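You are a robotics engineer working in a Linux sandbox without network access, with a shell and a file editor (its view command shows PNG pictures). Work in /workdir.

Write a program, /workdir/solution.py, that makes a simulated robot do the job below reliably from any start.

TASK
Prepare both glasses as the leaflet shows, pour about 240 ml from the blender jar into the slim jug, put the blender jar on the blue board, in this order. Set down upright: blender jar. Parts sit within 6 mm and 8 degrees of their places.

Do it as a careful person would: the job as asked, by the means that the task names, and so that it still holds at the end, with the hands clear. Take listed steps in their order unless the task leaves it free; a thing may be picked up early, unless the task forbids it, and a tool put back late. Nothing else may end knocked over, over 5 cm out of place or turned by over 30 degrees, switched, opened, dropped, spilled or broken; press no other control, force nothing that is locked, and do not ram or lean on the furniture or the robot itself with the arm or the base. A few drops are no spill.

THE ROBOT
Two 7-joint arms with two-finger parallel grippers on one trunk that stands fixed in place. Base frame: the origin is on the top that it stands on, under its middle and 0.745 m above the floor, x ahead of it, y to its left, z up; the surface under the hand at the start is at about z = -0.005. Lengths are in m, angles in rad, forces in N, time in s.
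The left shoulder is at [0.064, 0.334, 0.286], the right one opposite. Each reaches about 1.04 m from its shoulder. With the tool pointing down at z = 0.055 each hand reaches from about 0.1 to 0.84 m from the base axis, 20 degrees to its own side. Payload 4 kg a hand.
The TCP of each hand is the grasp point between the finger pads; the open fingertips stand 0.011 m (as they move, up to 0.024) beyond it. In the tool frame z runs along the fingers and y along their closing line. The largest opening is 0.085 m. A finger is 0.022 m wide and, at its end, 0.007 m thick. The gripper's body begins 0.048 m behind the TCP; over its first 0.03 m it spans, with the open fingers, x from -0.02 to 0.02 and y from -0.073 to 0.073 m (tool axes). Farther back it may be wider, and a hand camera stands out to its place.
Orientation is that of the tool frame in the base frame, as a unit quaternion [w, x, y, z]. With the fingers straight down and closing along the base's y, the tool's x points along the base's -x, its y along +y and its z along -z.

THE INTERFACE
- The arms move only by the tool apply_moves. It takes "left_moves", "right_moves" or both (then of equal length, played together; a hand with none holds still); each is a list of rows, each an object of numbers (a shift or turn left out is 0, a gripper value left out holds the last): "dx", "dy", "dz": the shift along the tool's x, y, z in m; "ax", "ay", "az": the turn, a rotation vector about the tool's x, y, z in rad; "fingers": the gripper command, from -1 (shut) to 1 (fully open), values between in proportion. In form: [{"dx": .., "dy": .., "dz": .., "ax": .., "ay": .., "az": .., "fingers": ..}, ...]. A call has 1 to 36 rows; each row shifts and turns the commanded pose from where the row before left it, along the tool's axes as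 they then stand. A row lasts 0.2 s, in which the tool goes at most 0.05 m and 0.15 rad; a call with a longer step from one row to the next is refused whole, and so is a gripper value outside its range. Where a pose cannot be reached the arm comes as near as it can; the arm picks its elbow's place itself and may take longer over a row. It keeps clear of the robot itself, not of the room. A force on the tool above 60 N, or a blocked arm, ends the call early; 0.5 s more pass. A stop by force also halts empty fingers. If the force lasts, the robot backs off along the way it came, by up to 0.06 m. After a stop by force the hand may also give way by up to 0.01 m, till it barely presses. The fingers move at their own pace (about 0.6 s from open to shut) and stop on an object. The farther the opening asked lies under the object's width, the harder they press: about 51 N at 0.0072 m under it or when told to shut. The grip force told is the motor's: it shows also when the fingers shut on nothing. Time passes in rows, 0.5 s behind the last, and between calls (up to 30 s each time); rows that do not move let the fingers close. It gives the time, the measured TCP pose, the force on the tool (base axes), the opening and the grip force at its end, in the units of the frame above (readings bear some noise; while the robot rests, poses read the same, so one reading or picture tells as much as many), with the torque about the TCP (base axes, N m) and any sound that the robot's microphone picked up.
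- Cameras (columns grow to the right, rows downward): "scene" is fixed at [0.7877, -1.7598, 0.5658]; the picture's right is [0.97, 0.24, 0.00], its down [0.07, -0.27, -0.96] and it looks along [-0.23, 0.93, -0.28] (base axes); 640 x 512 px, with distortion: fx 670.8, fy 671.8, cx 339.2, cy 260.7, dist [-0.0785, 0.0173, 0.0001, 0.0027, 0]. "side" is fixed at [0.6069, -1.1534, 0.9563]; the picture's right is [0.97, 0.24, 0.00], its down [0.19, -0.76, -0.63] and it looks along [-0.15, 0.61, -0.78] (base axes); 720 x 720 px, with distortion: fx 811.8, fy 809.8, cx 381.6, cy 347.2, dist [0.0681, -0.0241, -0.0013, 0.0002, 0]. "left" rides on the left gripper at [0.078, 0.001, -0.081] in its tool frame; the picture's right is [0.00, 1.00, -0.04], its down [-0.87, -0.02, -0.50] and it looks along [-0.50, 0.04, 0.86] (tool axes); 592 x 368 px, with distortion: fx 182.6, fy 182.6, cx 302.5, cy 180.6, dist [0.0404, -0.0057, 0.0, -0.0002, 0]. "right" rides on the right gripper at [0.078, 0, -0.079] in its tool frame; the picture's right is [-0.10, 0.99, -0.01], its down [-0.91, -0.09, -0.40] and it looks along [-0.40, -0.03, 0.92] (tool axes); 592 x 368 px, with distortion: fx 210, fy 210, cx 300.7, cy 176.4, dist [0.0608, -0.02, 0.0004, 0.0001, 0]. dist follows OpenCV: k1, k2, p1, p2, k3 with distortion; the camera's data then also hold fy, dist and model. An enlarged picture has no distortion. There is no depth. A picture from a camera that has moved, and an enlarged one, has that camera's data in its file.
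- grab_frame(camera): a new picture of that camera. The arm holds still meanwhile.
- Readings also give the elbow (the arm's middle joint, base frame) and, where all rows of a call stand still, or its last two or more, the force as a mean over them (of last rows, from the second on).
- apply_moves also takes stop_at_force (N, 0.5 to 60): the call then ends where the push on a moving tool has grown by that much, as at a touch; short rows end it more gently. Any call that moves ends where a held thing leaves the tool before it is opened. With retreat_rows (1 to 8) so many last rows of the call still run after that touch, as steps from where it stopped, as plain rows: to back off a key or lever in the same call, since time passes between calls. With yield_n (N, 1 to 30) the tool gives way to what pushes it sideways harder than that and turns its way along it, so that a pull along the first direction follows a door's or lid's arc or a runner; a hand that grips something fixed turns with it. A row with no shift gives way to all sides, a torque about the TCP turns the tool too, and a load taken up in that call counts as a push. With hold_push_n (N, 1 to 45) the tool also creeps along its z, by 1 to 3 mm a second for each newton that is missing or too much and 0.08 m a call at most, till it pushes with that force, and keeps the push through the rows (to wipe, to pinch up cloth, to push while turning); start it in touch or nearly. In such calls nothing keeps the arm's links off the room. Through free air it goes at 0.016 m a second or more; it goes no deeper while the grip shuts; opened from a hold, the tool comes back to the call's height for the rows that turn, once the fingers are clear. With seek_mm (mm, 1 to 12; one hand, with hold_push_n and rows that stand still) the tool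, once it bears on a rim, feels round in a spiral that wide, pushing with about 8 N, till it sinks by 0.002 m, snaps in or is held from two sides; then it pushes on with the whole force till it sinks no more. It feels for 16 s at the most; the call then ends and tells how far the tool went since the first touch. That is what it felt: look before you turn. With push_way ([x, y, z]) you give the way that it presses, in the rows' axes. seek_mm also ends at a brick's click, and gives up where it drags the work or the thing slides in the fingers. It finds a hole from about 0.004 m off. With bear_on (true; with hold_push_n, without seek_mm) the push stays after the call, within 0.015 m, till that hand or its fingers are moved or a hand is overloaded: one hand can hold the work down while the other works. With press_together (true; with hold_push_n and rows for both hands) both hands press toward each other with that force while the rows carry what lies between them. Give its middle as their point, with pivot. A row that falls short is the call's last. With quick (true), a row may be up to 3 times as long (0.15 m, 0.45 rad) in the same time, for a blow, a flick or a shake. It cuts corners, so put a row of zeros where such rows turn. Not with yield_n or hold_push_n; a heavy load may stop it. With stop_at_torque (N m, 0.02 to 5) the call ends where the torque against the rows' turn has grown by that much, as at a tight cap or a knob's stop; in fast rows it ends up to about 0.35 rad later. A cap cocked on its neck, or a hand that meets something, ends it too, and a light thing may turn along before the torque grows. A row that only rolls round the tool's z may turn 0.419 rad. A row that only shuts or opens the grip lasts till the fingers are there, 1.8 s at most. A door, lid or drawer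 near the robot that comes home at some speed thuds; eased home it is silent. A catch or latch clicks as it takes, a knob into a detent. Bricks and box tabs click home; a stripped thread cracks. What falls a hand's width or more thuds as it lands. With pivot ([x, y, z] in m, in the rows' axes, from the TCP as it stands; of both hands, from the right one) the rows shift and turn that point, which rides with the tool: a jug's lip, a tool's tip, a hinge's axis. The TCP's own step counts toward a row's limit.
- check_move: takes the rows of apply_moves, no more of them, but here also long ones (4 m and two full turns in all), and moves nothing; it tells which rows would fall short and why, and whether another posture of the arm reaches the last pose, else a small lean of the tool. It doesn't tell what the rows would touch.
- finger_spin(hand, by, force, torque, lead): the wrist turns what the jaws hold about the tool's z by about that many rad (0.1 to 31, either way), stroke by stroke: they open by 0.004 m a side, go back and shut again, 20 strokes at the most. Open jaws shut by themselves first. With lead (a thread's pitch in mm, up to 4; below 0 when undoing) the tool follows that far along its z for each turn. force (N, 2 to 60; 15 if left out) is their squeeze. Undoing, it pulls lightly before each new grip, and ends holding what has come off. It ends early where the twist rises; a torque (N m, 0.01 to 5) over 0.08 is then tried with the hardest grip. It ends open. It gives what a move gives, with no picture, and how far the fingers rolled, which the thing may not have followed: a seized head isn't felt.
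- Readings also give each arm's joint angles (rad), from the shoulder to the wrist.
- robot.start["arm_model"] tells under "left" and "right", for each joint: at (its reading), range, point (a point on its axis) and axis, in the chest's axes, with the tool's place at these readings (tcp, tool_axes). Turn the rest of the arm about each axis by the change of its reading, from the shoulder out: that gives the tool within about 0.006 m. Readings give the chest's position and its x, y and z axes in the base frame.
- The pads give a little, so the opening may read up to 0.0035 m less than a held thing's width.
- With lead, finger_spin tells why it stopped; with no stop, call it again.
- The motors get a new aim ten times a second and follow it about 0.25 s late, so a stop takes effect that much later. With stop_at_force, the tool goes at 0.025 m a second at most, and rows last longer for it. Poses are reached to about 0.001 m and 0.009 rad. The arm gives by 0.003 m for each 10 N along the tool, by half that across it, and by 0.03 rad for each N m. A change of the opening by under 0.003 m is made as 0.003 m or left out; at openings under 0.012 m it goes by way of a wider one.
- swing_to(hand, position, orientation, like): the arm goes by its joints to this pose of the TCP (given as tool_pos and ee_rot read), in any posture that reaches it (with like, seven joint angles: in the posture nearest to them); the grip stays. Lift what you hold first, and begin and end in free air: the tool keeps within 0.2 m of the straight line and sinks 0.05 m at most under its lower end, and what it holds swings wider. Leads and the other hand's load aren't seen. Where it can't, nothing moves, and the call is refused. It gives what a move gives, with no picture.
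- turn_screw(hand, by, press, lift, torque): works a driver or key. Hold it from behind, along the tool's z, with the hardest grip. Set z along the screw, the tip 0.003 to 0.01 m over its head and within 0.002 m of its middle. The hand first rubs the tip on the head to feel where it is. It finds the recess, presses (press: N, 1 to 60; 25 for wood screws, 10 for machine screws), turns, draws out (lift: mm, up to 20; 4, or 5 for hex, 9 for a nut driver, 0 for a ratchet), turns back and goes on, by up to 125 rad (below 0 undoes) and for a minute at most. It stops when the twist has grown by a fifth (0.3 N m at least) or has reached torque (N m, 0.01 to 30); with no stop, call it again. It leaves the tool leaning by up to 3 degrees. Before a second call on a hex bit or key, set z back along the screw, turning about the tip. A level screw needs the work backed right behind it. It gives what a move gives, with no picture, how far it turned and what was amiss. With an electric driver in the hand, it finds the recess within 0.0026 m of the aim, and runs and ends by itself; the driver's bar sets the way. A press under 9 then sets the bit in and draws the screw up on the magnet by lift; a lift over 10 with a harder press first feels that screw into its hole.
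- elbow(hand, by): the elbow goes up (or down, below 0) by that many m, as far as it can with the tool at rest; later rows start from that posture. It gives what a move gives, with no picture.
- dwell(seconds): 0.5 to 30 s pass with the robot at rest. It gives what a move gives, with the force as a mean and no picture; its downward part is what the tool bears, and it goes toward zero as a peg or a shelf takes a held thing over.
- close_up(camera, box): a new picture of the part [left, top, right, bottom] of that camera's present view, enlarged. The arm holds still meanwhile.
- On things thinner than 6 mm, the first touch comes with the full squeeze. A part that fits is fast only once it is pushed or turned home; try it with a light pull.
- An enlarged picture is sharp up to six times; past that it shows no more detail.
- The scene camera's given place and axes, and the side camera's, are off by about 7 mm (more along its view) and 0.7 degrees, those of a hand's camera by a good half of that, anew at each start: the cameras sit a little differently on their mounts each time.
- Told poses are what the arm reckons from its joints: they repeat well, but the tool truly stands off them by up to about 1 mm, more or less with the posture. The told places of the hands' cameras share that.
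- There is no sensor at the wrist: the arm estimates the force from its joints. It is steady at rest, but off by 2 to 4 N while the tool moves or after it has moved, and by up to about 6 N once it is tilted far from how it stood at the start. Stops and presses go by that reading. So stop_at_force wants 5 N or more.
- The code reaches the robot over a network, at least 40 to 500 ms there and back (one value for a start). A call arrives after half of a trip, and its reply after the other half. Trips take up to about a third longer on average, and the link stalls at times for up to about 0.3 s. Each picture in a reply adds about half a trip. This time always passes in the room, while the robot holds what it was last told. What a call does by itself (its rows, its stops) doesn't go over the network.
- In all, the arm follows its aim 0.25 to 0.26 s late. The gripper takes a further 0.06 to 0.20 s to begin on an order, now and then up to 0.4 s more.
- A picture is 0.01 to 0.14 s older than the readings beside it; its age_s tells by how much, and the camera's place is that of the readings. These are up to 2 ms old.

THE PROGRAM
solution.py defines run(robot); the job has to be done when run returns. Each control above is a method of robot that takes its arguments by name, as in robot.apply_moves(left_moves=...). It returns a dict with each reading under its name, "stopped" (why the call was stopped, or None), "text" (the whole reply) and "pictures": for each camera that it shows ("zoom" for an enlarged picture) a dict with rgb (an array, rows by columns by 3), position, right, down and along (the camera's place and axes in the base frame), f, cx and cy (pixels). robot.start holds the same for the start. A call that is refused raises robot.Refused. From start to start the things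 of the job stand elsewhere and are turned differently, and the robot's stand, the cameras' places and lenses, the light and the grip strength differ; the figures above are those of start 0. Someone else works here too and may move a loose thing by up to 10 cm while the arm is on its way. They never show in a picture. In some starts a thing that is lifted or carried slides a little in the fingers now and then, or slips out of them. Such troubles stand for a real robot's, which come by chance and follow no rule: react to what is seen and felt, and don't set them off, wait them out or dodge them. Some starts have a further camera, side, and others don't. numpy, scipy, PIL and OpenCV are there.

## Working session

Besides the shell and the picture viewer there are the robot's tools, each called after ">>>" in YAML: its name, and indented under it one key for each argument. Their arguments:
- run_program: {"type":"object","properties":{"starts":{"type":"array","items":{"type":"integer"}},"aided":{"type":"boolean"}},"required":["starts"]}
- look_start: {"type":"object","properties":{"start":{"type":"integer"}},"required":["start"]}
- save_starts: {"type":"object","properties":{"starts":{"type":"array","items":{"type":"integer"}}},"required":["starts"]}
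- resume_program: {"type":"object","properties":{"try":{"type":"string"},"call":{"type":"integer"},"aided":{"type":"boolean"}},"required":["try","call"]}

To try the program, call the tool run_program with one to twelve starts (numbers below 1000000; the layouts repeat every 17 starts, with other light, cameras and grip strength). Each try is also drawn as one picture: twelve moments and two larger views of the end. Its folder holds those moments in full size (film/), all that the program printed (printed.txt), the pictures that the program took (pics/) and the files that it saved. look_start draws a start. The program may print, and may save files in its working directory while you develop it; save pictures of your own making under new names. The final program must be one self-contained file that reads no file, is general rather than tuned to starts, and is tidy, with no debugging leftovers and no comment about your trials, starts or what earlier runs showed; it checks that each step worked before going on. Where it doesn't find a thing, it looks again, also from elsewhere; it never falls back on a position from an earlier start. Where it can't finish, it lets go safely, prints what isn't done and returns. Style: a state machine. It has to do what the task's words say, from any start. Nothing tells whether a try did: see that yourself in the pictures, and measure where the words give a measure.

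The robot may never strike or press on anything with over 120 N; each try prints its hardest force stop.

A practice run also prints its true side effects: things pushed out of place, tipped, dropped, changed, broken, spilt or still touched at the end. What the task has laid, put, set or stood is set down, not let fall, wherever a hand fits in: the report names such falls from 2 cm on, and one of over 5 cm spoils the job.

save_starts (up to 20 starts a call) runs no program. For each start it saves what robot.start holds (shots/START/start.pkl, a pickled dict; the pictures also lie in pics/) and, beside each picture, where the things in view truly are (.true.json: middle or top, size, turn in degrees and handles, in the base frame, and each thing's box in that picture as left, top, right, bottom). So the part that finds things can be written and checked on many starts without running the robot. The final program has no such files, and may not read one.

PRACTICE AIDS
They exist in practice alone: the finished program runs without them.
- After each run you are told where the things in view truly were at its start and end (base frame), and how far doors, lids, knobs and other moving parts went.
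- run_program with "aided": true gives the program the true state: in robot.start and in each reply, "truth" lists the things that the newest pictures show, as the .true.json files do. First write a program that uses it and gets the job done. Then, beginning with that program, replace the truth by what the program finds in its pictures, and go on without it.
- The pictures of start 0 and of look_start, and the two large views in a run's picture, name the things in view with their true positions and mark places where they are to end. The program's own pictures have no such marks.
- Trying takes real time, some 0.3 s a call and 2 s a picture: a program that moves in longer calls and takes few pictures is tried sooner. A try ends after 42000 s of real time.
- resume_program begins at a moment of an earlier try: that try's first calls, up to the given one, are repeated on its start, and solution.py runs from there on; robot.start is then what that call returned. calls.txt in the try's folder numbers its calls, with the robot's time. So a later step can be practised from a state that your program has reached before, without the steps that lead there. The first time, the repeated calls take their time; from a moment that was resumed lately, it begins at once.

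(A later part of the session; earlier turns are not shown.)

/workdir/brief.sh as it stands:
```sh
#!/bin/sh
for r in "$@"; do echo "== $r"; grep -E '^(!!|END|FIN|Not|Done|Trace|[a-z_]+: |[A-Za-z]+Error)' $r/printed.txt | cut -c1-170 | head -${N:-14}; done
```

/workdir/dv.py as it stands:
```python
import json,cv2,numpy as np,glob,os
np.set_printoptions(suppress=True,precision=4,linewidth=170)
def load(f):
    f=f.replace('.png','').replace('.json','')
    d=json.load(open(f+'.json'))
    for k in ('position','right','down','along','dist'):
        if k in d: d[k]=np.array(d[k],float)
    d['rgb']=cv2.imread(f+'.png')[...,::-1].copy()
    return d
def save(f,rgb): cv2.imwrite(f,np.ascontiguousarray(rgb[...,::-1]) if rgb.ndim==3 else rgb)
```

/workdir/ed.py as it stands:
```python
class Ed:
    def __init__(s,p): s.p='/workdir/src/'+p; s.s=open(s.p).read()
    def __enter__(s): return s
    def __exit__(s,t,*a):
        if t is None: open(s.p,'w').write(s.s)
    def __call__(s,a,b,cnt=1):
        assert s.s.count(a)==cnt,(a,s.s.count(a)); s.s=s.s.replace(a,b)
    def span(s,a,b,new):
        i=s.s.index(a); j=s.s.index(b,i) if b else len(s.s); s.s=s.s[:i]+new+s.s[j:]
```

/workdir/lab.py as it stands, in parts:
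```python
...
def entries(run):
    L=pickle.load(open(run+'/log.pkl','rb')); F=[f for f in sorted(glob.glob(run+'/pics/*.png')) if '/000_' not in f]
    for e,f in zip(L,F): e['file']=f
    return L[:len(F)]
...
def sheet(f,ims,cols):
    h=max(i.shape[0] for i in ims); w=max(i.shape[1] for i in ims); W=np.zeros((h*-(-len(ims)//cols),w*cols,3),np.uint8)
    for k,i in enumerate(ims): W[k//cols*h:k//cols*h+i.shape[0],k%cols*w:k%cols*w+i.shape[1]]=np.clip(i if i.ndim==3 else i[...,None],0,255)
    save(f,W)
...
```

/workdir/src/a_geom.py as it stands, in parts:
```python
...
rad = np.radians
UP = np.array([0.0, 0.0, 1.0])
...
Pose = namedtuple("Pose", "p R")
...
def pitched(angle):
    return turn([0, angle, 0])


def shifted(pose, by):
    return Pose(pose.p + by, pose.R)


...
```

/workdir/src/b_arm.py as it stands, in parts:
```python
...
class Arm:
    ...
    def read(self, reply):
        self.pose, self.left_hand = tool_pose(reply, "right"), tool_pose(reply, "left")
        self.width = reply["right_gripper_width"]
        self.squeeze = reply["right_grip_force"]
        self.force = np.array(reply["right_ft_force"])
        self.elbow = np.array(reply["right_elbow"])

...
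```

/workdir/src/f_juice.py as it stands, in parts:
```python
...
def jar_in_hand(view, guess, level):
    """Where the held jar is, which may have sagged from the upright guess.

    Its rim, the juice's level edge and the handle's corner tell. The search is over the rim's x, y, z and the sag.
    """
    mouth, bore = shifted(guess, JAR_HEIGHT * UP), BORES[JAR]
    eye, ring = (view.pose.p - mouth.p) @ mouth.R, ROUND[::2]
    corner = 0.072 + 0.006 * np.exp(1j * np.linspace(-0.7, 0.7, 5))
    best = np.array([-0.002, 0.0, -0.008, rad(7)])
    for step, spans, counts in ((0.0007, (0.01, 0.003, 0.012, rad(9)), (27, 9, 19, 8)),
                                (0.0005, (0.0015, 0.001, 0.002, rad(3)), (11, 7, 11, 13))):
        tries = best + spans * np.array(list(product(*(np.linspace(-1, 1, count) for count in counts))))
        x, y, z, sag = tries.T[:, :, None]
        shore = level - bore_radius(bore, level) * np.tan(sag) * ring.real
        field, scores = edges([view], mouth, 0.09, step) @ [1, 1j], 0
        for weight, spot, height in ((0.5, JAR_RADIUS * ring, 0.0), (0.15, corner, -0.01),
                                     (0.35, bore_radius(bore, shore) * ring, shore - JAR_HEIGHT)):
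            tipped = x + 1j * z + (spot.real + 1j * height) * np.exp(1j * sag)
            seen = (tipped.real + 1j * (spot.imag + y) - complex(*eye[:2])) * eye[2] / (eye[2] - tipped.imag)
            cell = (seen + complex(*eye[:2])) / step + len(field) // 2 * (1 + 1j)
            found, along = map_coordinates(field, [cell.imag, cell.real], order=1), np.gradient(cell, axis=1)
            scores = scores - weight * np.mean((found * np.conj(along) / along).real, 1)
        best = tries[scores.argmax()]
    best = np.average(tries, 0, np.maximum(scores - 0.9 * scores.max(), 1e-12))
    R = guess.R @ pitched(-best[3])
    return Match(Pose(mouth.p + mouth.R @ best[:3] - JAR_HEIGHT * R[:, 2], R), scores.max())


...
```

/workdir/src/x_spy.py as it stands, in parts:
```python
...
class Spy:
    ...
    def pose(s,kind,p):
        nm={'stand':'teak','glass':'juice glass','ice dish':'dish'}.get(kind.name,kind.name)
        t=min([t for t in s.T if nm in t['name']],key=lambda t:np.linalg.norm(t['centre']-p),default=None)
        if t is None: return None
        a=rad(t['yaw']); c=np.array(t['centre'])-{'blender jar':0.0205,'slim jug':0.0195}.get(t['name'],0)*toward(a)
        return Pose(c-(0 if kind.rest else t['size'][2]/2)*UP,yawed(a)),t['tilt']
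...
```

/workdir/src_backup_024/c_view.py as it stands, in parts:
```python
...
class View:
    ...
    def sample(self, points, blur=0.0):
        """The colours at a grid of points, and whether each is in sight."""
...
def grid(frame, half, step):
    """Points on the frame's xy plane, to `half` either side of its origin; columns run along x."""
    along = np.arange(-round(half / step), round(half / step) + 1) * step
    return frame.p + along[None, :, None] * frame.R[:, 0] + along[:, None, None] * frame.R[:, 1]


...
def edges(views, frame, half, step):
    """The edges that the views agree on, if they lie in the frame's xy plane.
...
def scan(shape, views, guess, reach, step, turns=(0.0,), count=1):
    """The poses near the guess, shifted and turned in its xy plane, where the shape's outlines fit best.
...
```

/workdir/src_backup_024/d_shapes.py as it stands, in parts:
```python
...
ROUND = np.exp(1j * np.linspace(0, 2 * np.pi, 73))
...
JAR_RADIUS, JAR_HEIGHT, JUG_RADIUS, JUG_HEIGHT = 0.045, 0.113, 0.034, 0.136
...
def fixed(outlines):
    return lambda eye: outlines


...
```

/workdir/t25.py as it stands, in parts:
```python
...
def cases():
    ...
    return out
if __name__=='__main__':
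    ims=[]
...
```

```bash
cd /workdir; N=24 ./brief.sh runs/026_*
```

```text
== runs/026_start10
!!MOVED 26 69.2 teak glass stand [0.462, -0.615, 0.018] -40.0 -> [0.491, -0.625, 0.018] -40.0 0 hand [ 0.4702 -0.5668  0.197 ]
!!STOP 34 86.7 stopped in row 5 (right hand): the held thing left the tool; the commanded pose is now the measured one
place: stopped in row 5 (right hand): the held thing left the tool; the commanded pose is now the measured one
!!STOP 100 242.3 stopped in row 6 (right hand): the held thing left the tool; the commanded pose is now the measured one
place: stopped in row 6 (right hand): the held thing left the tool; the commanded pose is now the measured one
Not done: the jug is seen to hold 287 ml instead of 240
END saucer true[-0.5 -0.2  0. ] y0 t0 true[-0.3 -0.4  0. ] y0 t0
END glass true[-0.6 -1.6 -0.5] y0 t0 true[-1.1 -1.1 -0.5] y-0 t0
END ice cube true[-2.1 -2.9  0. ] y3 t0 true[-0.5 -3.2  0. ] y-4 t0
END lime wheel true[-0.2  1.7 -0.5] y-1 t0 true[-1.7 -1.4 -0.5] y-2 t0
FIN 288 713.8 79.062105411
== runs/026_start16
!!MOVED 199 499.0 slim jug [0.61, -0.545, 0.078] -176.0 -> [0.581, -0.551, 0.078] -176.0 0 hand [ 0.6405 -0.6417  0.2004]
Done; the jug holds about 234 ml.
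END saucer true[-0.2 -1.1  0. ] y0 t0 true[-1.2 -0.4  0. ] y0 t0
END glass true[-2.3 -0.4 -0.5] y-0 t0 true[ 0.2 -0.3 -0.5] y-0 t0
END ice cube true[-3.1  0.3  0. ] y-2 t0 true[-2.6 -0.4  0. ] y1 t0
END lime wheel true[ 1.   2.3 -0.5] y0 t0 true[-0.2 -1.9 -0.5] y0 t0
FIN 275 748.3 75.884254528
== runs/026_start23
aim_jar: the jug is not where it was
aim_jar: the jug is not where it was
aim_jar: the jug is not where it was
aim_jar: the jug is not where it was
!!MOVED 444 1109.1 slim jug [0.598, -0.482, 0.071] -59.0 -> [0.587, -0.42, 0.071] -113.0 2 hand [ 0.5347 -0.4113  0.2554]
!!MOVED 445 1113.9 slim jug [0.587, -0.42, 0.071] -113.0 -> [0.684, -0.468, 0.019] -131.0 89 hand [ 0.4857 -0.319   0.1795]
aim_jar: the jar does not sit in the fingers as it should
!!MOVED 449 1119.8 blender jar [0.511, -0.336, 0.069] 133.0 -> [0.504, -0.331, 0.059] 134.0 0 hand [ 0.4678 -0.3027  0.1805]
Not done: the jug is seen to hold 0 ml instead of 240; the blender jar is not seen to stand on the board
END saucer true[ 0.8 -1.5  0. ] y-0 t0 true[ 0.2 -0.5  0. ] y0 t0
END glass true[-0.4  1.9 -0.5] y0 t0 true[-1.4  0.7 -0.5] y0 t0
END ice cube true[-1.6  0.3 -0. ] y1 t0 true[-1.8 -1.5 -0. ] y0 t0
END lime wheel true[ 0.5 -1.7 -0.5] y-0 t0 true[-1.7  2.7 -0.5] y0 t0
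FIN 450 1122.6 133.758540091
== runs/026_start26
take_jar: the blender jar is not where it was
take_jar: the blender jar is not where it was
take_jar: the blender jar is not where it was
take_jar: the blender jar is not where it was
take_jar: no blender jar is found
Not done: the left ice cube is not in its place; the jug is seen to hold 0 ml instead of 240
END saucer true[-0.4  1.   0. ] y0 t0 true[0.2 1.8 0. ] y-0 t0
END glass true[ 0.3  1.7 -0.5] y0 t0 true[ 1.   1.2 -0.5] y0 t0
END ice cube true[6.7 1.4 0. ] y13 t0 true[1.  1.2 0. ] y-4 t0
END lime wheel true[ 1.7 -0.1 -0.5] y1 t0 true[ 1.8  1.5 -0.5] y0 t0
FIN 666 1686.4 257.896564307
```

```bash
cd /workdir && grep -E "inhand|mouth|carry b30|grasp b30|side|slim jug" runs/026_start23/printed.txt | grep -v survey | cut -c1-150 | head -40; echo; awk '/^AIM_JAR/{f=1} f' runs/026_start10/printed.txt | cut -c1-150 | head -22;  echo; awk '/^AIM_JAR/{f=1} f' runs/026_start16/printed.txt | cut -c1-150 | head -20
```

```text
   230 fit slim jug 0.93 [ 0.7 -0.7] 2 true[-0.1 -0.3  0.5] y0 t0
   244 fit slim jug 0.92 [-0.3 -0.4] 0 true[0.2 0.1 0.5] y0 t0
   246 side 154 skew 40 upright strain 0.25
   250 grasp b30 s0 f0 w 0.0124 74.3 F [-0.9  0.3  1.9] true[ 0.6 -0.7 -0.5] y0 t0 j3 0.9
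   253 carry b30 s0 f0 w 0.0124 75.1 F [-0.2  0.1 -4.5] true[ 0.7 -0.1 -0. ] y-0 t1 j3 0.9
   254 inhand 1.24 sag 0.6 [ 2.7  0.9 -1. ] [(1, array([-0.2,  0.2,  0.3]))]
   254 mouth 0.12 [ 1.1  0.2 -0. ]
   257 carry b30 s0 f0 w 0.0124 74.8 F [-1.3  1.2 -2.3] true[-0.2  0.1  0.8] y-0 t0 j3 0.9
   292 fit slim jug 0.92 [ 0.8 -1.6] 2 true[-0.1  0.3  0.5] y0 t0
   294 side 155 skew 40 upright strain 0.24
   298 grasp b30 s0 f0 w 0.0124 74.8 F [-1.9  0.   1.5] true[ 0.1 -0.1 -0.6] y-0 t0 j3 0.9
   301 carry b30 s0 f0 w 0.0124 74.2 F [-0.1 -0.5 -4.5] true[ 0.6 -0.2 -0.4] y-0 t0 j3 0.9
   302 inhand 1.16 sag 0.1 [ 1.5  0.3 -1.1] [(0, array([-0. , -0.2,  0.6]))]
   302 mouth 0.13 [ 1.3 -6.9  0. ]
   305 carry b30 s0 f0 w 0.0124 74.5 F [-1.4 -0.2 -3.3] true[0.4 0.4 0.8] y-0 t0 j3 0.9
   340 fit slim jug 0.92 [ 1.  -1.2] 1 true[-0.1  0.3  0.5] y0 t0
   342 side 155 skew 40 upright strain 0.24
   346 grasp b30 s0 f0 w 0.0124 74.7 F [-1.1 -0.1  1.1] true[ 0.8 -0.7  0.2] y1 t0 j3 0.9
   349 carry b30 s0 f0 w 0.0124 74.8 F [ 0.5 -0.4 -4.5] true[ 0.6 -0.5  0.4] y0 t0 j3 0.9
   350 inhand 1.20 sag 0.0 [ 1.3  0.6 -1.1] [(0, array([ 0.2, -0.4,  0.6]))]
   350 mouth 0.13 [ 0.9  0.4 -0. ]
   353 carry b30 s-0 f0 w 0.0124 74.4 F [-0.2 -0.3 -2.9] true[0.1 0.1 1.1] y-0 t0 j3 0.9
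   388 fit slim jug 0.92 [ 0.9 -1.4] 0 true[0.1 0.  0.5] y0 t0
   390 side 155 skew 40 upright strain 0.24
   394 grasp b30 s0 f0 w 0.0124 75.3 F [-1.3  0.3  0.3] true[ 0.6 -0.3 -0.1] y-0 t0 j3 0.9
   397 carry b30 s0 f0 w 0.0124 75.0 F [-0.1 -1.3 -5.1] true[-0.  -0.1  0. ] y-0 t1 j3 0.9
   398 inhand 1.18 sag 0.1 [ 0.6  0.1 -1.1] [(1, array([ 0.1, -0.3,  0.6]))]
   398 mouth 0.12 [0.3 0.5 0. ]
   401 carry b30 s0 f0 w 0.0124 74.9 F [-2.4 -1.3 -4. ] true[-0.  -0.4  0.9] y-0 t1 j3 0.9
   436 fit slim jug 0.91 [ 0.6 -1.6] 2 true[0.2 0.4 0.5] y0 t0
   438 side 155 skew 40 upright strain 0.24
   442 grasp b30 s0 f0 w 0.0124 74.6 F [-1.2 -0.1  1.8] true[ 1.5 -0.3 -0.4] y1 t0 j3 0.9
!!MOVED 444 1109.1 slim jug [0.598, -0.482, 0.071] -59.0 -> [0.587, -0.42, 0.071] -113.0 2 hand [ 0.5347 -0.4113  0.2554]
!!MOVED 445 1113.9 slim jug [0.587, -0.42, 0.071] -113.0 -> [0.684, -0.468, 0.019] -131.0 89 hand [ 0.4857 -0.319   0.1795]
   445 carry b30 s0 f0 w 0.0128 75.1 F [-1.5 -1.6 -5.1] true[  9.7   0.9 -31.3] y-0 t14 j3 0.9
   446 inhand 0.63 sag 9.1 [ 13.2   0.3 -17. ] [(14, array([  5.8,   0.8, -18. ]))]
   446 mouth 0.14 [-11.2   5.1   0. ]

AIM_JAR 261 t622 
   264 carry b30 s0 f0 w 0.0124 89.0 F [-0.2  0.   8.1] true[ 2.8 -1.4 -1.1] y0 t1 j3 -0.0
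   265 inhand 0.93 sag 5.2 [13.4  1.8 -5.7] [(1, array([-7.7,  0.8, 12.4]))]
   265 mouth 0.35 [0.6 0.  0. ]
POUR 265 t639 
   265 tilts [290. 240.] [23.7 31.2 38.2 40.5 42.8 45.  47.2 49.2 51.1 53.  54.7 56.4 58.  59.5 61.  62.6 64.1 65.7 67.3 69.  70.7 72.6 74.5 75.3 75.3
   268 pour b36 s-1 f0 w 0.0124 89.0 F [-0.6  0.7 -2.9] true[-5.2 -0.  12. ] y-0 t4 j3 -0.1
PARK 268 t654 
   270 carry b36 s-1 f0 w 0.0124 88.1 F [ 0.6 -1.5 -2.6] true[-5.6  0.3 11.7] y-0 t4 j3 0.0
   271 lower b36 s-1 f0 w 0.0124 89.4 F [ 0.8 -0.3 -3.3] true[-5.7  0.8 11.5] y-0 t4 j3 -0.0
GAUGE 273 t674 
   275 fit blender jar 1.05 [-5.5  0.1] -1 true[-0.3  0.4  0.8] y-0 t0
   277 fit blender jar 1.15 [-0.   0.6] 2 true[-0.3 -0.1  0.8] y-2 t0
   279 fit blender jar 0.91 [-0.2  0.2] -99 true[-0.2 -0.2  0.8] y99 t0
   279 level [0.0428 1.5394] 80 ml
   281 fit slim jug 0.86 [ 0.3 -0.1] -0 true[-0.8  0.6  0.3] y-1 t0
   283 fit slim jug 0.97 [-0.1 -0.1] -0 true[-0.7  0.7  0.3] y-1 t0
   287 fit slim jug 0.73 [-0.6 -0.6] -1 true[-0.3  1.2  0.3] y-0 t0
   287 level [0.1128 1.4365] 287 ml
WITHDRAW 287 t707 
Not done: the jug is seen to hold 287 ml instead of 240
END saucer true[-0.5 -0.2  0. ] y0 t0 true[-0.3 -0.4  0. ] y0 t0

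AIM_JAR 248 t639 
   251 carry b30 s0 f0 w 0.0125 63.6 F [ 0.7  0.9 -6.5] true[0.1 0.  1. ] y-0 t0 j3 0.0
   252 inhand 1.39 sag 1.6 [ 2.6 -0.3 -2.2] [(0, array([-1. , -0.5,  0.5]))]
   252 mouth 0.62 [ 0.1  0.7 -0. ]
POUR 252 t657 
   252 tilts [289. 240.] [23.8 31.3 38.3 40.7 43.  45.2 47.3 49.3 51.2 53.1 54.8 56.5 58.1 59.6 61.1 62.7 64.2 65.8 67.4 69.1 70.9 72.7 74.6 75.5 75.5
   255 pour b31 s0 f0 w 0.0125 63.5 F [ 0.2  1.  -4.4] true[-1.4 -0.6 -0.2] y0 t1 j3 0.4
PARK 255 t673 
   257 carry b31 s0 f0 w 0.0125 63.8 F [ 2.   0.9 -5.5] true[-0.2 -0.8  0.6] y0 t1 j3 0.4
   258 lower b31 s0 f0 w 0.0125 63.3 F [-0.8  1.9  7.8] true[-0.1 -0.5 -0.1] y0 t2 j3 0.4
GAUGE 260 t692 
   262 fit blender jar 1.41 [-3.9 -1.1] -0 true[0.6 0.2 0.4] y-1 t0
   264 fit blender jar 1.39 [1.  0.8] 0 true[-0.3 -0.6  0.4] y-1 t0
   266 fit blender jar 1.45 [-0.  0.] 1 true[0.6 0.2 0.4] y-2 t0
   266 level [0.0372 1.7633] 58 ml
   268 fit slim jug 0.76 [0.2 0.5] -1 true[-0.8 -0.7  0.9] y0 t0
   270 fit slim jug 0.80 [ 0.7 -0.5] 2 true[-1.5 -0.2  0.9] y-2 t0
   274 fit slim jug 1.00 [ 0.1 -1.2] -1 true[-0.9  0.5  0.9] y1 t0
   274 level [0.0927 2.2185] 234 ml
WITHDRAW 274 t742 
```

```bash
cd /workdir && python - <<'EOF'
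exec(open('lab.py').read())
E=[e for r in ('23','10','16') for e in entries('runs/026_start'+r) if e['tag']=='aim_jar']
sheet('tmp/a.png',[load(e['file'])['rgb'] for e in E[:1]+E[4:]],2)
EOF
```

```text
(no output)
```

View /workdir/tmp/a.png

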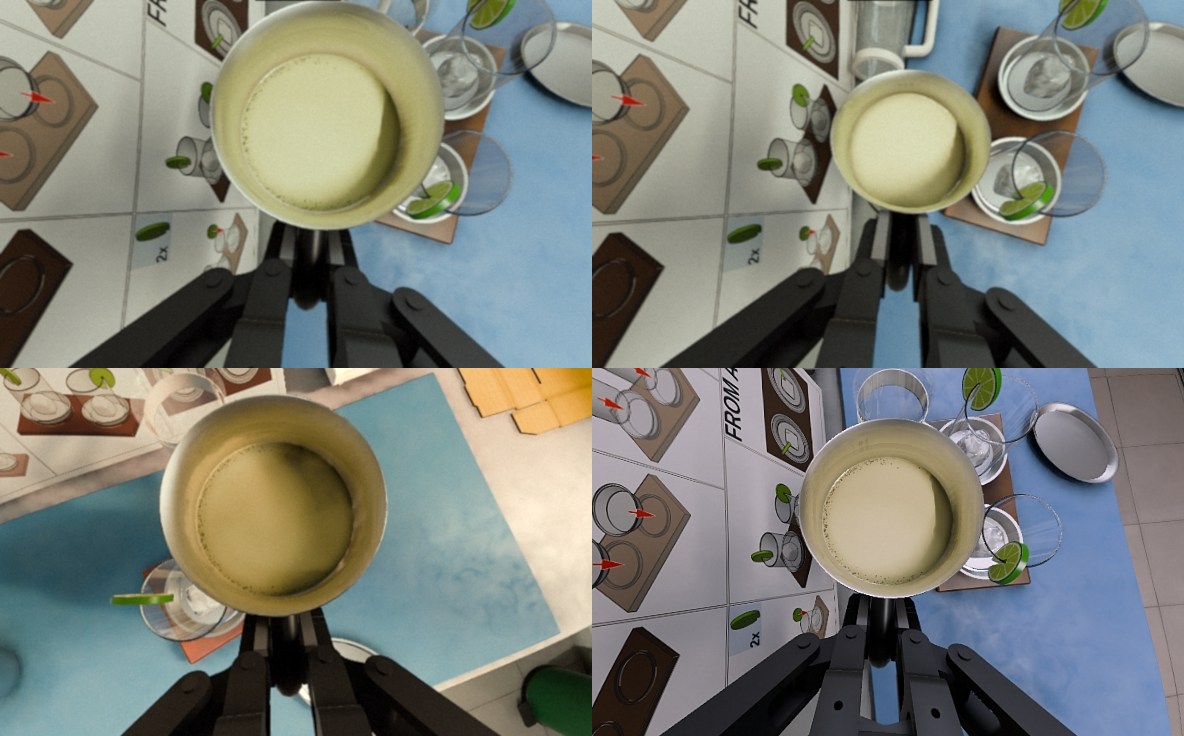

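```bash
cd /workdir
grep -E "^[A-Z]|^[a-z_]+:" runs/026_start26/printed.txt | cut -c1-40 | tr '\n' ';' | cut -c1-1800; echo; grep -E "fit blender" runs/026_start26/printed.txt | cut -c1-100 | head -16; awk '/^ROCK/{f=1} f' runs/026_start26/printed.txt | cut -c1-100 | head -56
```

```text
SURVEY 1 t3 saucer0;TOUCH 20 t44 saucer0;FETCH 27 t73 saucer0;PLACE 36 t104 saucer0;PLACE 50 t142 saucer0;FETCH 59 t161 saucer1;PLACE 68 t192 saucer1;FETCH 77 t214 glass0;PLACE 86 t238 glass0;FETCH 97 t261 glass1;PLACE 103 t274 glass1;FETCH 112 t300 ice cube0;PLACE 118 t315 ice cube0;ROCK 126 t335 ice cube0;ROCK 138 t356 ice cube0;ROCK 150 t376 ice cube0;ROCK 162 t396 ice cube0;FETCH 178 t422 ice cube1;PLACE 184 t437 ice cube1;ROCK 192 t458 ice cube1;ROCK 207 t488 ice cube1;FETCH 234 t534 lime wheel0;PLACE 240 t550 lime wheel0;FETCH 252 t580 lime wheel1;PLACE 258 t596 lime wheel1;GAUGE 273 t635 ;TAKE_JAR 279 t650 ;take_jar: the blender jar is not where i;RECOVER 331 t793 ;GAUGE 349 t830 ;TAKE_JAR 379 t914 ;take_jar: the blender jar is not where i;RECOVER 411 t1005 ;GAUGE 429 t1042 ;TAKE_JAR 459 t1128 ;take_jar: the blender jar is not where i;RECOVER 515 t1284 ;GAUGE 533 t1321 ;TAKE_JAR 543 t1351 ;take_jar: the blender jar is not where i;RECOVER 575 t1442 ;GAUGE 593 t1479 ;TAKE_JAR 603 t1510 ;take_jar: no blender jar is found;GIVE_UP 665 t1681 ;WITHDRAW 665 t1681 ;Not done: the left ice cube is not in it;END saucer true[-0.4  1.   0. ] y0 t0 tr;END glass true[ 0.3  1.7 -0.5] y0 t0 tru;END ice cube true[6.7 1.4 0. ] y13 t0 tr;END lime wheel true[ 1.7 -0.1 -0.5] y1 t;FIN 666 1686.4 257.896564307;

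   275 fit blender jar 0.75 [-0.6  0.6] 8 true[ 0.1  1.  -2.9] y-1 t0
   277 fit blender jar 0.81 [1.6 0.1] 0 true[-1.5  0.9 -2.9] y-1 t0
   279 fit blender jar 0.88 [-1.3 -1.5] -2 true[ 1.4  2.5 -2.9] y1 t0
   285 fit blender jar 0.72 [-0.6  1.2] -1 true[ 0.8 -0.2 -2.9] y1 t0
   303 fit blender jar 0.74 [-1.7  2.6] 4 true[ 0.3  1.1 -2.9] y-1 t0
   307 fit blender jar 0.53 [ 8.8 12.8] 164 true[ 89.9 -48.8  -2.9] y-62 t0
   309 fit blender jar 0.28 [  5.  -14.4] 59 true[ 143.3 -118.    -2.9] y-77 t0
   327 fit blender jar 0.77 [-1.4  4.4] 3 true[ 0.4  1.1 -2.9] y-0 t0
   329 fit blender jar 0.27 [2.3 2.3] -2 true[-1.9 -1.3 -2.9] y1 t0
   331 fit blender jar 0.73 [0.2 0.3] 0 true[ 0.2  0.8 -2.9] y-0 t0
   353 fit blender jar 0.73 [-1.2  2.5] 1 true[-0.1  1.  -2.9] y-1 t0
   355 fit blender jar 0.43 [16.6 11. ] -11 true[-86.6  90.3  -2.9] y98 t0
   357 fit blender jar 0.48 [7.8 3.5] 166 true[ 92.9 -44.6  -2.9] y-63 t0
   375 fit blender jar 0.78 [-3.5  4.8] 8 true[ 0.6 -0.1 -2.9] y1 t0
   377 fit blender jar 0.82 [ 2.  -1.1] 2 true[-1.4  1.  -2.9] y-1 t0
   379 fit blender jar 0.87 [-0.5 -2.6] -0 true[ 1.1  2.5 -2.9] y1 t0
ROCK 126 t335 ice cube0
   128 fit glass 0.85 [-3.1  0.9] -0 true[ 2.6 -0.4 -3.9] y-0 t0
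   130 grasp b-20 s0 f0 w 0.072 63.8 F [ 2.  -1.5  0.8] true[-1.6 -0.3 -3.8] y0 t0 j3 -0.0
   132 fit ice cube 0.52 [14.5 -5.1] 6 true[-9.1  2.  -3.4] y-2 t0
   134 short 3.0
   134 lower b-20 s0 f0 w 0.072 63.7 F [ 0.6 -0.8  0.1] true[-2.  -0.  -3.9] y0 t0 j3 -0.0
   138 fit glass 1.13 [-0.7 -0.7] -0 true[ 1.  -0.5 -3.9] y0 t0
   138 fit ice cube 0.82 [ 4.7 -3. ] 4 true[ 0.6 -0.1 -3.4] y-0 t0
ROCK 138 t356 ice cube0
   140 fit glass 0.81 [-3.3  0.3] -0 true[ 2.3 -0.7 -3.9] y-0 t0
   142 grasp b-20 s0 f0 w 0.072 63.8 F [ 1.3 -0.4  2.3] true[-0.8 -0.1 -4.2] y-0 t0 j3 -0.0
   144 fit ice cube 0.51 [14.3 -3.6] 89 true[ 0.3  8.9 -3.4] y-85 t0
   146 short 3.3
   146 lower b-20 s0 f0 w 0.072 63.7 F [0.4 0.  0.2] true[-1.4 -0.3 -4.2] y-0 t0 j3 -0.0
   150 fit glass 1.16 [-0.4 -0.1] -0 true[ 1.4 -0.3 -3.9] y0 t0
   150 fit ice cube 0.80 [ 5.3 -2.5] 4 true[ 1.1  0.2 -3.4] y-0 t0
ROCK 150 t376 ice cube0
   152 fit glass 0.85 [-3.5  0.2] -0 true[ 2.3 -0.9 -3.9] y-0 t0
   154 grasp b-20 s0 f0 w 0.0715 64.0 F [ 1.1 -1.3  1.3] true[-1.9 -0.2 -4.1] y-0 t0 j3 0.0
   156 fit ice cube 0.54 [17.6 -5. ] 172 true[10.7 -0.6 -3.4] y-167 t0
   158 short 3.1
   158 lower b-20 s0 f0 w 0.0715 63.9 F [ 0.1 -1.   2.1] true[-1.8  0.1 -4. ] y-0 t0 j3 0.0
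   162 fit glass 1.16 [-0.4 -0.5] -0 true[ 0.7 -0.7 -3.9] y0 t0
   162 fit ice cube 0.84 [ 6.  -1.9] 4 true[ 1.1 -0.7 -3.4] y0 t0
ROCK 162 t396 ice cube0
   164 fit glass 0.84 [-3.6  0.1] -0 true[ 2.6 -0.1 -3.9] y-0 t0
   166 grasp b-20 s0 f0 w 0.0715 64.4 F [ 0.6 -1.1  0.8] true[-1.9 -0.2 -4.4] y0 t0 j3 0.0
   168 fit ice cube 0.60 [12.6 -1.1] -8 true[-5.2 -2.2 -4.4] y13 t0
   170 fit ice cube 0.57 [10.3 -1.3] 14 true[-3.1  1.  -4.4] y-2 t0
   172 short 3.7
   172 lower b-20 s0 f0 w 0.0715 64.2 F [ 0.  -1.4 -0.4] true[-1.   0.1 -4.6] y0 t0 j3 0.0
   176 fit glass 1.16 [ 0.1 -0.7] -0 true[ 0.9  0.3 -3.9] y-0 t0
   176 fit ice cube 0.77 [ 6.5 -0.6] 13 true[ 1.4 -0.6 -3.4] y-0 t0
   178 fit glass 1.16 [-2.   1.1] -0 true[ 0.7  0.1 -3.9] y0 t0
FETCH 178 t422 ice cube1
   180 fit ice cube 0.96 [-9.7  6.7] 59 true[ 0.1 -0.2 -3.4] y-0 t0
   180 strain 0.85
   182 fit ice cube 0.92 [ 1.8 -1. ] 0 true[-1.7  0.8 -3.4] y-1 t0
   184 grasp b-4 s0 f1 w 0.0329 54.7 F [ 0.7 -0.3  1.9] true[ 0.8  0.4 -3.1] y0 t0 j3 -0.3
PLACE 184 t437 ice cube1
   186 carry b-4 s0 f1 w 0.0329 52.7 F [ 1.4 -0.2 -0.1] true[-0.  -0.4 -5.8] y0 t5 j3 -0.0
   187 lower b-4 s0 f1 w 0.0324 52.0 F [-0.2  0.   0.5] true[-1.1 -0.3 -6.9] y0 t5 j3 -0.0
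   192 fit glass 1.20 [-2.1  0.7] -0 true[ 0.8 -0.8 -3.9] y-0 t0
   192 fit ice cube 0.84 [-0.7 -5. ] 1 true[ 0.2 -0.1 -3.4] y1 t0
ROCK 192 t458 ice cube1
   194 fit glass 0.73 [-3.3  0.1] -0 true[ 2.3 -0.7 -3.9] y0 t0
   196 fit glass 1.19 [-0.2  0.3] -0 true[-0.8 -0.8 -3.9] y0 t0
   199 grasp b-20 s0 f0 w 0.0725 72.4 F [ 1.4 -0.7  0.6] true[-0.6  0.  -3.9] y0 t0 j3 0.1
   201 fit ice cube 0.47 [ -2.4 -13.3] 121 true[ 5.  -6.3 -4.4] y-120 t0
   203 lower b-20 s0 f0 w 0.0725 72.5 F [ 0.3 -0.6  3.9] true[-0.3 -0.3 -3.8] y0 t0 j3 0.1
   207 fit glass 1.17 [-0.9 -0.3] -0 true[ 1.   0.2 -3.9] y-0 t0
   207 fit ice cube 0.84 [ 0.7 -5.1] 1 true[ 0.6 -0.3 -3.4] y0 t0
ROCK 207 t488 ice cube1
   209 fit glass 0.72 [-5.4 -1. ] -0 true[ 5.4 -0.  -3.9] y0 t0
   211 fit glass 1.17 [-0.2  0.2] -0 true[ 0.1 -1.2 -3.9] y0 t0
   214 grasp b-20 s0 f0 w 0.0725 71.5 F [ 0.9 -0.6  0.4] true[-0.4 -0.2 -4. ] y-0 t0 j3 0.1
```

```bash
cd /workdir && head -14 runs/026_start26/printed.txt | cut -c1-150; for r in runs/02[0-6]_*; do echo $r $(grep -E " z0 " $r/printed.txt | head -2 | cut -c6-60); done; python - <<'EOF'
exec(open('lab.py').read())
E=[e for e in entries('runs/026_start26') if e['n'] in (132,201,275)]+[e for e in entries('runs/026_start10') if e['n'] in (281,283,287)]
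sheet('tmp/a.png',[cv2.resize(load(e['file'])['rgb'],None,fx=0.7,fy=0.7) for e in E],3)
EOF
```

```text
SURVEY 1 t3 saucer0
   20 z0 0.0053 by -0.0017 [0.005]
   20 survey stand:1 blender jar:2 saucer:1 saucer:1 ice dish:2 glass:1 glass:0 slim jug:1 lime wheel:5 lime wheel:7 ice cube:3 ice cube:12
TOUCH 20 t44 saucer0
   22 fit stand 1.03 [-0.8  1. ] -0 true[ 1.7 -0.9 -0.3] y-0 t0
   24 short 11.0
   25 z0 0.0084 by 0.0030 [0.005]
   27 fit stand 0.58 [ 17.9 -12. ] 0 true[19.1 -2.1 -3.4] y-0 t0
FETCH 27 t73 saucer0
   29 fit saucer 1.00 [-1.5 -0. ] -0 true[ 0.6 -0.5 -3.4] y0 t0
   29 strain 0.41
   31 fit saucer 0.75 [6.5 0.7] -0 true[-5.8 -0.5 -3.4] y-0 t0
   33 fit saucer 0.99 [0.2 0.1] -0 true[ 0.5  0.2 -3.4] y-0 t0
   36 grasp b37 s-90 f0 w 0.0048 87.9 F [-0.8 -1.4  0.6] true[-0.8  0.  -2.3] y0 t1 j3 -0.4
runs/020_start13 z0 0.0066 by -0.0004 [0.007] z0 0.0069 by 0.0003 [0.007]
runs/020_start22 z0 0.0057 by -0.0013 [0.006] z0 0.0060 by 0.0003 [0.006]
runs/020_start3 z0 0.0044 by -0.0026 [0.004] z0 0.0041 by -0.0003 [0.004]
runs/021_start13 z0 0.0065 by -0.0005 [0.007] z0 0.0069 by 0.0004 [0.007]
runs/021_start22 z0 0.0054 by -0.0016 [0.006] z0 0.0060 by 0.0006 [0.006]
runs/022_start22 z0 0.0059 by -0.0011 [0.006] z0 0.0060 by 0.0001 [0.006]
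runs/023_start22
runs/024_start15 z0 0.0021 by -0.0049 [0.002] z0 0.0010 by -0.0012 [0.002]
runs/024_start6 z0 0.0025 by -0.0045 [0.003] z0 0.0023 by -0.0002 [0.003]
runs/025_start6
runs/026_start10 z0 0.0092 by 0.0022 [0.01] z0 0.0097 by 0.0005 [0.01]
runs/026_start16 z0 0.0097 by 0.0027 [0.01] z0 0.0091 by -0.0006 [0.01]
runs/026_start23 z0 0.0025 by -0.0045 [0.003] z0 0.0025 by -0.0000 [0.003]
runs/026_start26 z0 0.0053 by -0.0017 [0.005] z0 0.0084 by 0.0030 [0.005]
```

View /workdir/tmp/a.png

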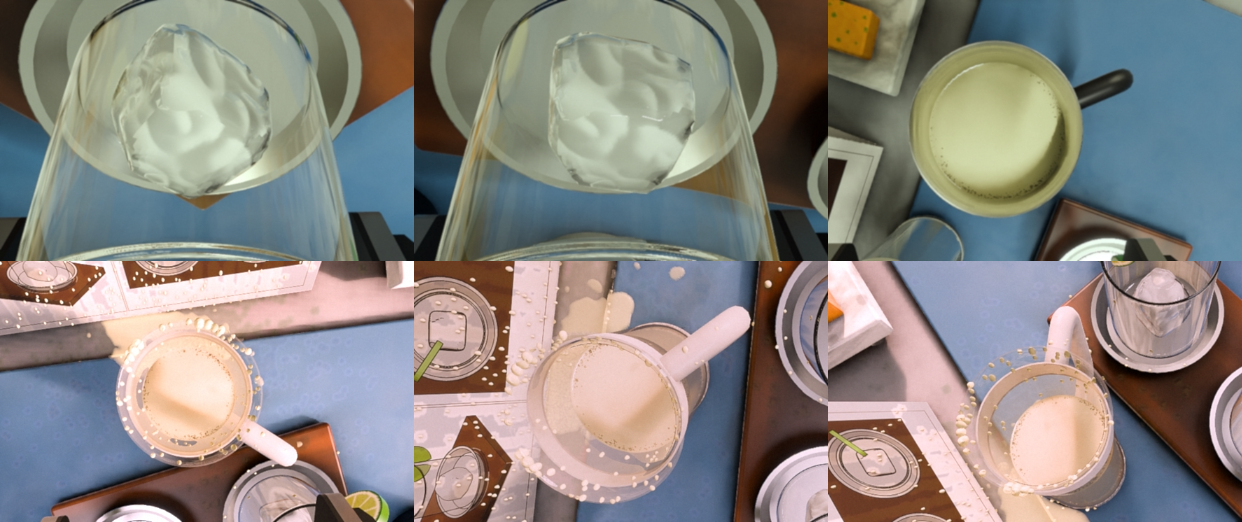

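```bash
cd /workdir && cat > t27.py <<'EOF'
exec(open('t25.py').read().split("if __name__")[0])
C=[c for c in cases() if '026' in c[0]]
ims=[]
for run,e,v,g,t in [C[0],C[1],C[2]]:
    m=shifted(g,JAR_HEIGHT*UP); step=0.0005
    im=cv2.resize(v.sample(grid(m,0.055,step))[0],None,fx=2,fy=2); f=edges([v],m,0.055,step)@[1,1j]
    n=len(f)//2; yy,xx=np.mgrid[-n:n+1,-n:n+1]; rr=(f*np.exp(-2j*np.arctan2(yy,xx))).real
    ims+=[im,cv2.resize(rr*100,None,fx=2,fy=2)]
    r=jar_in_hand(v,g,0.09); print(run,r.score,((r.pose.p+JAR_HEIGHT*(r.pose.R[:,2]-UP)-g.p)@g.R*1000).round(1),v.focal)
    print([round(float(scan(fixed({0:[JAR_RADIUS*ROUND]}),[v],shifted(m,z*UP),0.006,step)[0].score),2) for z in np.arange(-0.016,0.0041,0.001)])
sheet('tmp/a.png',ims[::2]+ims[1::2],3)
EOF
python t27.py
```

```text
runs/026_start10 1.5239868864720445 [ 2.2 -1.4 -2.5] [231.2 231. ]
[0.8, 0.83, 0.85, 0.86, 0.86, 0.94, 0.96, 0.88, 1.0, 1.02, 1.01, 1.0, 0.95, 1.34, 1.58, 1.16, 0.72, 0.69, 0.63, 0.56, 0.49]
runs/026_start16 1.3303242827290003 [-0.4  0.6 -0.7] [198.4 197.9]
[0.74, 0.77, 0.8, 0.75, 0.72, 0.71, 0.73, 0.77, 0.75, 0.72, 0.77, 0.79, 0.81, 0.86, 1.13, 1.25, 0.81, 0.63, 0.57, 0.49, 0.4]
runs/026_start23 1.2362632554839017 [ 0.3 -0.4 -1.1] [213.3 213.6]
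[0.64, 0.63, 0.65, 0.7, 0.74, 0.76, 0.73, 0.78, 0.71, 0.76, 0.78, 0.77, 0.8, 0.79, 0.86, 1.02, 0.67, 0.39, 0.31, 0.29, 0.26]
```

View /workdir/tmp/a.png

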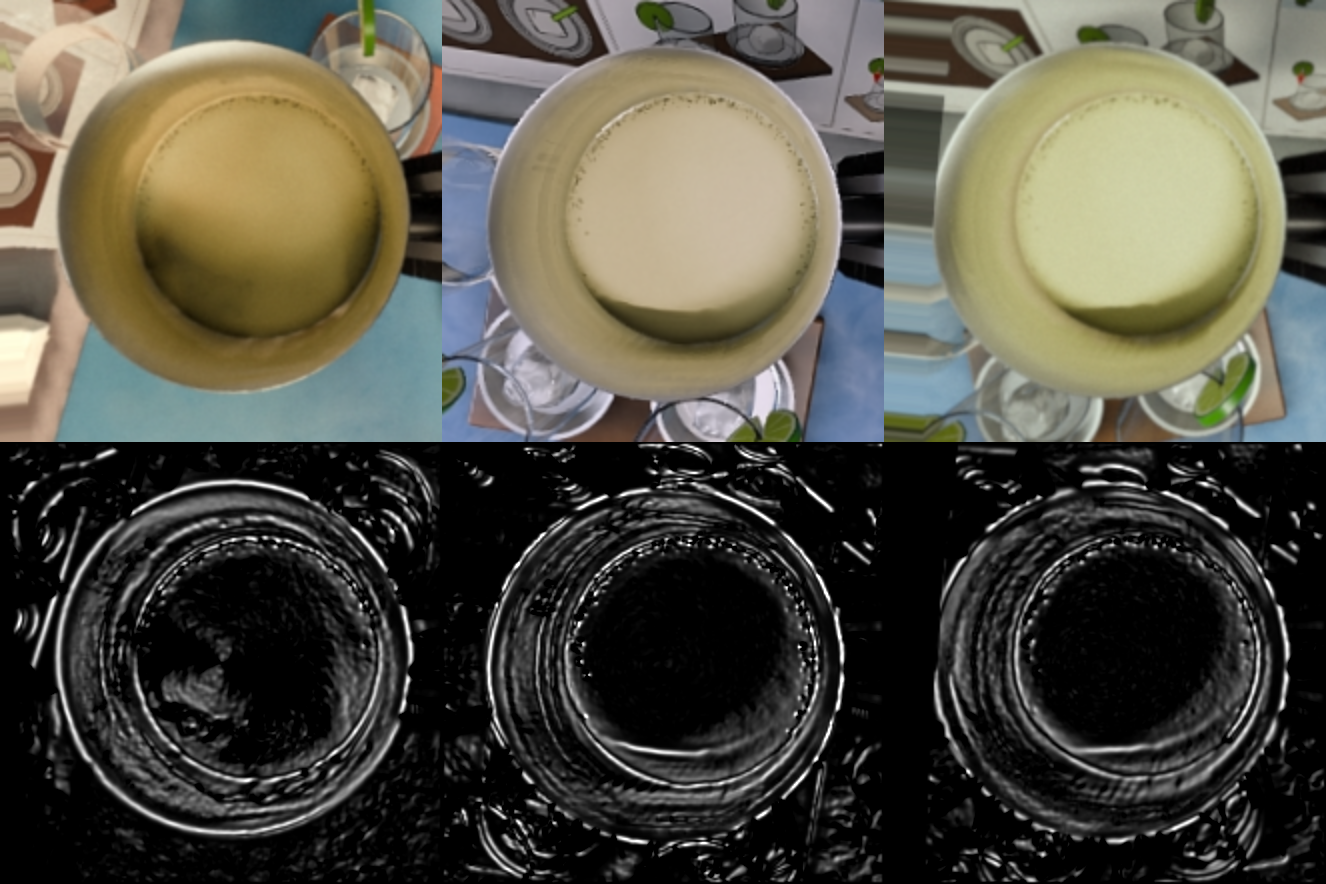

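```bash
cd /workdir && python - <<'EOF'
from ed import Ed
with Ed('f_juice.py') as e:
    e('''        field, scores = edges([view], mouth, 0.09, step) @ [1, 1j], 0
''','''        field, scores = edges([view], mouth, 0.09, step), 0
        sharp = (cv2.GaussianBlur(field, (0, 0), 0.8) - cv2.GaussianBlur(field, (0, 0), 2.0)) @ [1, 1j]
''')
    e('map_coordinates(field,','map_coordinates(sharp,')
    e('(0.5, JAR_RADIUS * ring, 0.0)','(0.5, 0.0446 * ring, 0.0)')
    e('(0.0007, (0.01, 0.003, 0.012, rad(9)), (27, 9, 19, 8))','(0.0008, (0.01, 0.003, 0.012, rad(9)), (31, 10, 25, 10))')
EOF
cat > t28.py <<'EOF'
exec(open('t25.py').read().split("if __name__")[0])
np.set_printoptions(linewidth=200,precision=1,suppress=True); rng=np.random.default_rng(0)
for run,e,v,g,t in cases():
    if len(sys.argv)>1 and sys.argv[1] not in run: continue
    R=g.R@pitched(-rad(t['tilt'])); P=Pose(np.array(t['centre'])-R@[0.0205,0,0.057],R); out=[]
    for k in range(5):
        t0=time.time(); r=jar_in_hand(v,shifted(g,rng.normal(0,0.0005,3)),0.09 if e["n"]!=57 else 0.036)
        out.append([100*r.score,np.degrees(np.arcsin(r.pose.R[2,0]))-t['tilt'],*((r.pose.p+JAR_HEIGHT*r.pose.R[:,2]-P.p-JAR_HEIGHT*R[:,2])@g.R*1000)])
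    print(run,e['n'],t['tilt'],np.mean(out,0),np.ptp(out,axis=0),'%.1fs'%(time.time()-t0))
EOF
python t28.py
```

```text
runs/021_start13 60 3 [45.9 -0.4  0.2  0.3 -0. ] [2.5 0.1 0.  0.  0. ] 0.6s
runs/021_start22 92 7 [45.6  0.2 -0.1  0.7 -0.2] [2.4 0.1 0.  0.  0. ] 0.7s
runs/022_start22 52 6 [41.5  0.1  0.3  0.4  0.4] [1.1 0.1 0.  0.  0. ] 0.6s
runs/022_start22 57 1 [41.6 -0.8  0.5  0.4 -0.6] [1.2 0.2 0.2 0.1 0. ] 0.6s
runs/023_start22 56 6 [40.7  0.2  0.1  0.2  0.5] [3.1 0.1 0.  0.  0.1] 0.6s
runs/024_start15 230 0 [30.4 -1.2 -0.8  0.2  0.2] [0.5 0.1 0.1 0.  0. ] 0.6s
runs/024_start6 234 0 [33.9 -0.9  0.3  1.  -0.6] [1.6 0.1 0.  0.  0.1] 0.6s
runs/024_start6 280 0 [29.2  1.  -1.6  0.4 -0.9] [14.7  8.4  5.8  0.7  1.3] 0.6s
runs/026_start10 265 1 [40.8 -2.3  2.  -0.7  0.1] [1.  0.1 0.  0.  0. ] 0.8s
runs/026_start16 252 0 [34.1  0.6  0.1  0.5 -0.8] [0.3 0.1 0.  0.  0. ] 0.6s
runs/026_start23 254 1 [29.7 -1.1  1.  -0.2  0.3] [0.7 0.  0.  0.  0.1] 0.6s
runs/026_start23 302 0 [26.6 -0.5  0.3  0.1  0. ] [0.6 0.1 0.  0.  0. ] 0.6s
runs/026_start23 350 0 [30.8 -0.6  0.2  0.3 -0.1] [1.  0.1 0.  0.  0. ] 0.7s
runs/026_start23 398 1 [30.2 -1.5  1.3  0.2  0.3] [0.5 0.1 0.  0.  0. ] 0.6s
runs/026_start23 446 14 [ 13.8 -14.3   3.2  -1.1  23.8] [ 2.6 11.2  7.9  1.2 15.5] 0.7s
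```

```bash
cd /workdir && python - <<'EOF'
from ed import Ed
with Ed('f_juice.py') as e:
    e.span('    best = np.array([-0.002','        x, y, z, sag =','''    tries = np.array([[-0.002, 0.0, -0.008, rad(6)]])
    for step, spans, counts in ((0.0008, (0.01, 0.003, 0.012, rad(10)), (31, 10, 25, 11)),
                                (0.0006, (0.0008, 0.0003, 0.0008, rad(1.5)), (5, 3, 5, 5)),
                                (0.0005, (0.0004, 0.0002, 0.0004, rad(0.7)), (5, 3, 5, 5))):
        offsets = spans * np.array(list(product(*(np.linspace(-1, 1, count) for count in counts))))
        tries = (tries[:, None] + offsets).reshape(-1, 4)
''')
    e.span('        best = tries[scores.argmax()]','    R = guess.R @ pitched','''        tries = tries[np.argsort(-scores)[:60]]
    best = tries.mean(0)
''')
EOF
sed -i 's/range(5)/range(8)/' t28.py; python t28.py; cat runs/02[0-6]_*/printed.txt | grep "fit stand" | awk '{print $4}' | sort -n | head -8 | tr '\n' ' '
```

```text
runs/021_start13 60 3 [47.1 -0.4  0.2  0.3 -0. ] [0.9 0.2 0.1 0.1 0.1] 1.3s
runs/021_start22 92 7 [46.2  0.2 -0.2  0.7 -0.2] [2.5 0.4 0.1 0.1 0.1] 1.0s
runs/022_start22 52 6 [41.8  0.3  0.3  0.4  0.5] [1.9 0.5 0.2 0.1 0.1] 1.0s
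runs/022_start22 57 1 [42.2 -0.7  0.5  0.4 -0.5] [1.5 0.4 0.3 0.1 0.1] 1.2s
runs/023_start22 56 6 [41.9  0.3  0.1  0.2  0.5] [1.8 0.5 0.1 0.1 0.2] 1.2s
runs/024_start15 230 0 [31.  -1.2 -0.8  0.2  0.3] [0.6 0.2 0.1 0.1 0.1] 1.1s
runs/024_start6 234 0 [34.2 -0.9  0.3  1.  -0.6] [0.5 0.3 0.1 0.1 0.1] 0.9s
runs/024_start6 280 0 [32.7 -0.6 -0.4  0.3 -0.6] [1.  0.2 0.1 0.  0.1] 1.0s
runs/026_start10 265 1 [41.3 -2.3  2.  -0.7  0.1] [1.  0.2 0.1 0.1 0.1] 1.0s
runs/026_start16 252 0 [35.5  0.6  0.1  0.5 -0.8] [1.1 0.5 0.2 0.1 0.2] 1.0s
runs/026_start23 254 1 [30.5 -1.1  1.  -0.2  0.3] [0.9 0.2 0.1 0.1 0.1] 1.1s
runs/026_start23 302 0 [27.4 -0.5  0.3  0.1  0. ] [0.6 0.1 0.1 0.1 0.1] 1.2s
runs/026_start23 350 0 [31.7 -0.6  0.2  0.3 -0.1] [0.5 0.1 0.  0.1 0.1] 1.1s
runs/026_start23 398 1 [31.2 -1.4  1.3  0.2  0.3] [0.5 0.2 0.1 0.1 0.1] 1.1s
runs/026_start23 446 14 [15.6 -5.7 -1.1 -0.6 21.3] [0.7 0.3 0.2 0.2 0.3] 1.2s
0.58 0.75 0.92 0.94 0.94 0.95 0.95 0.95 
```

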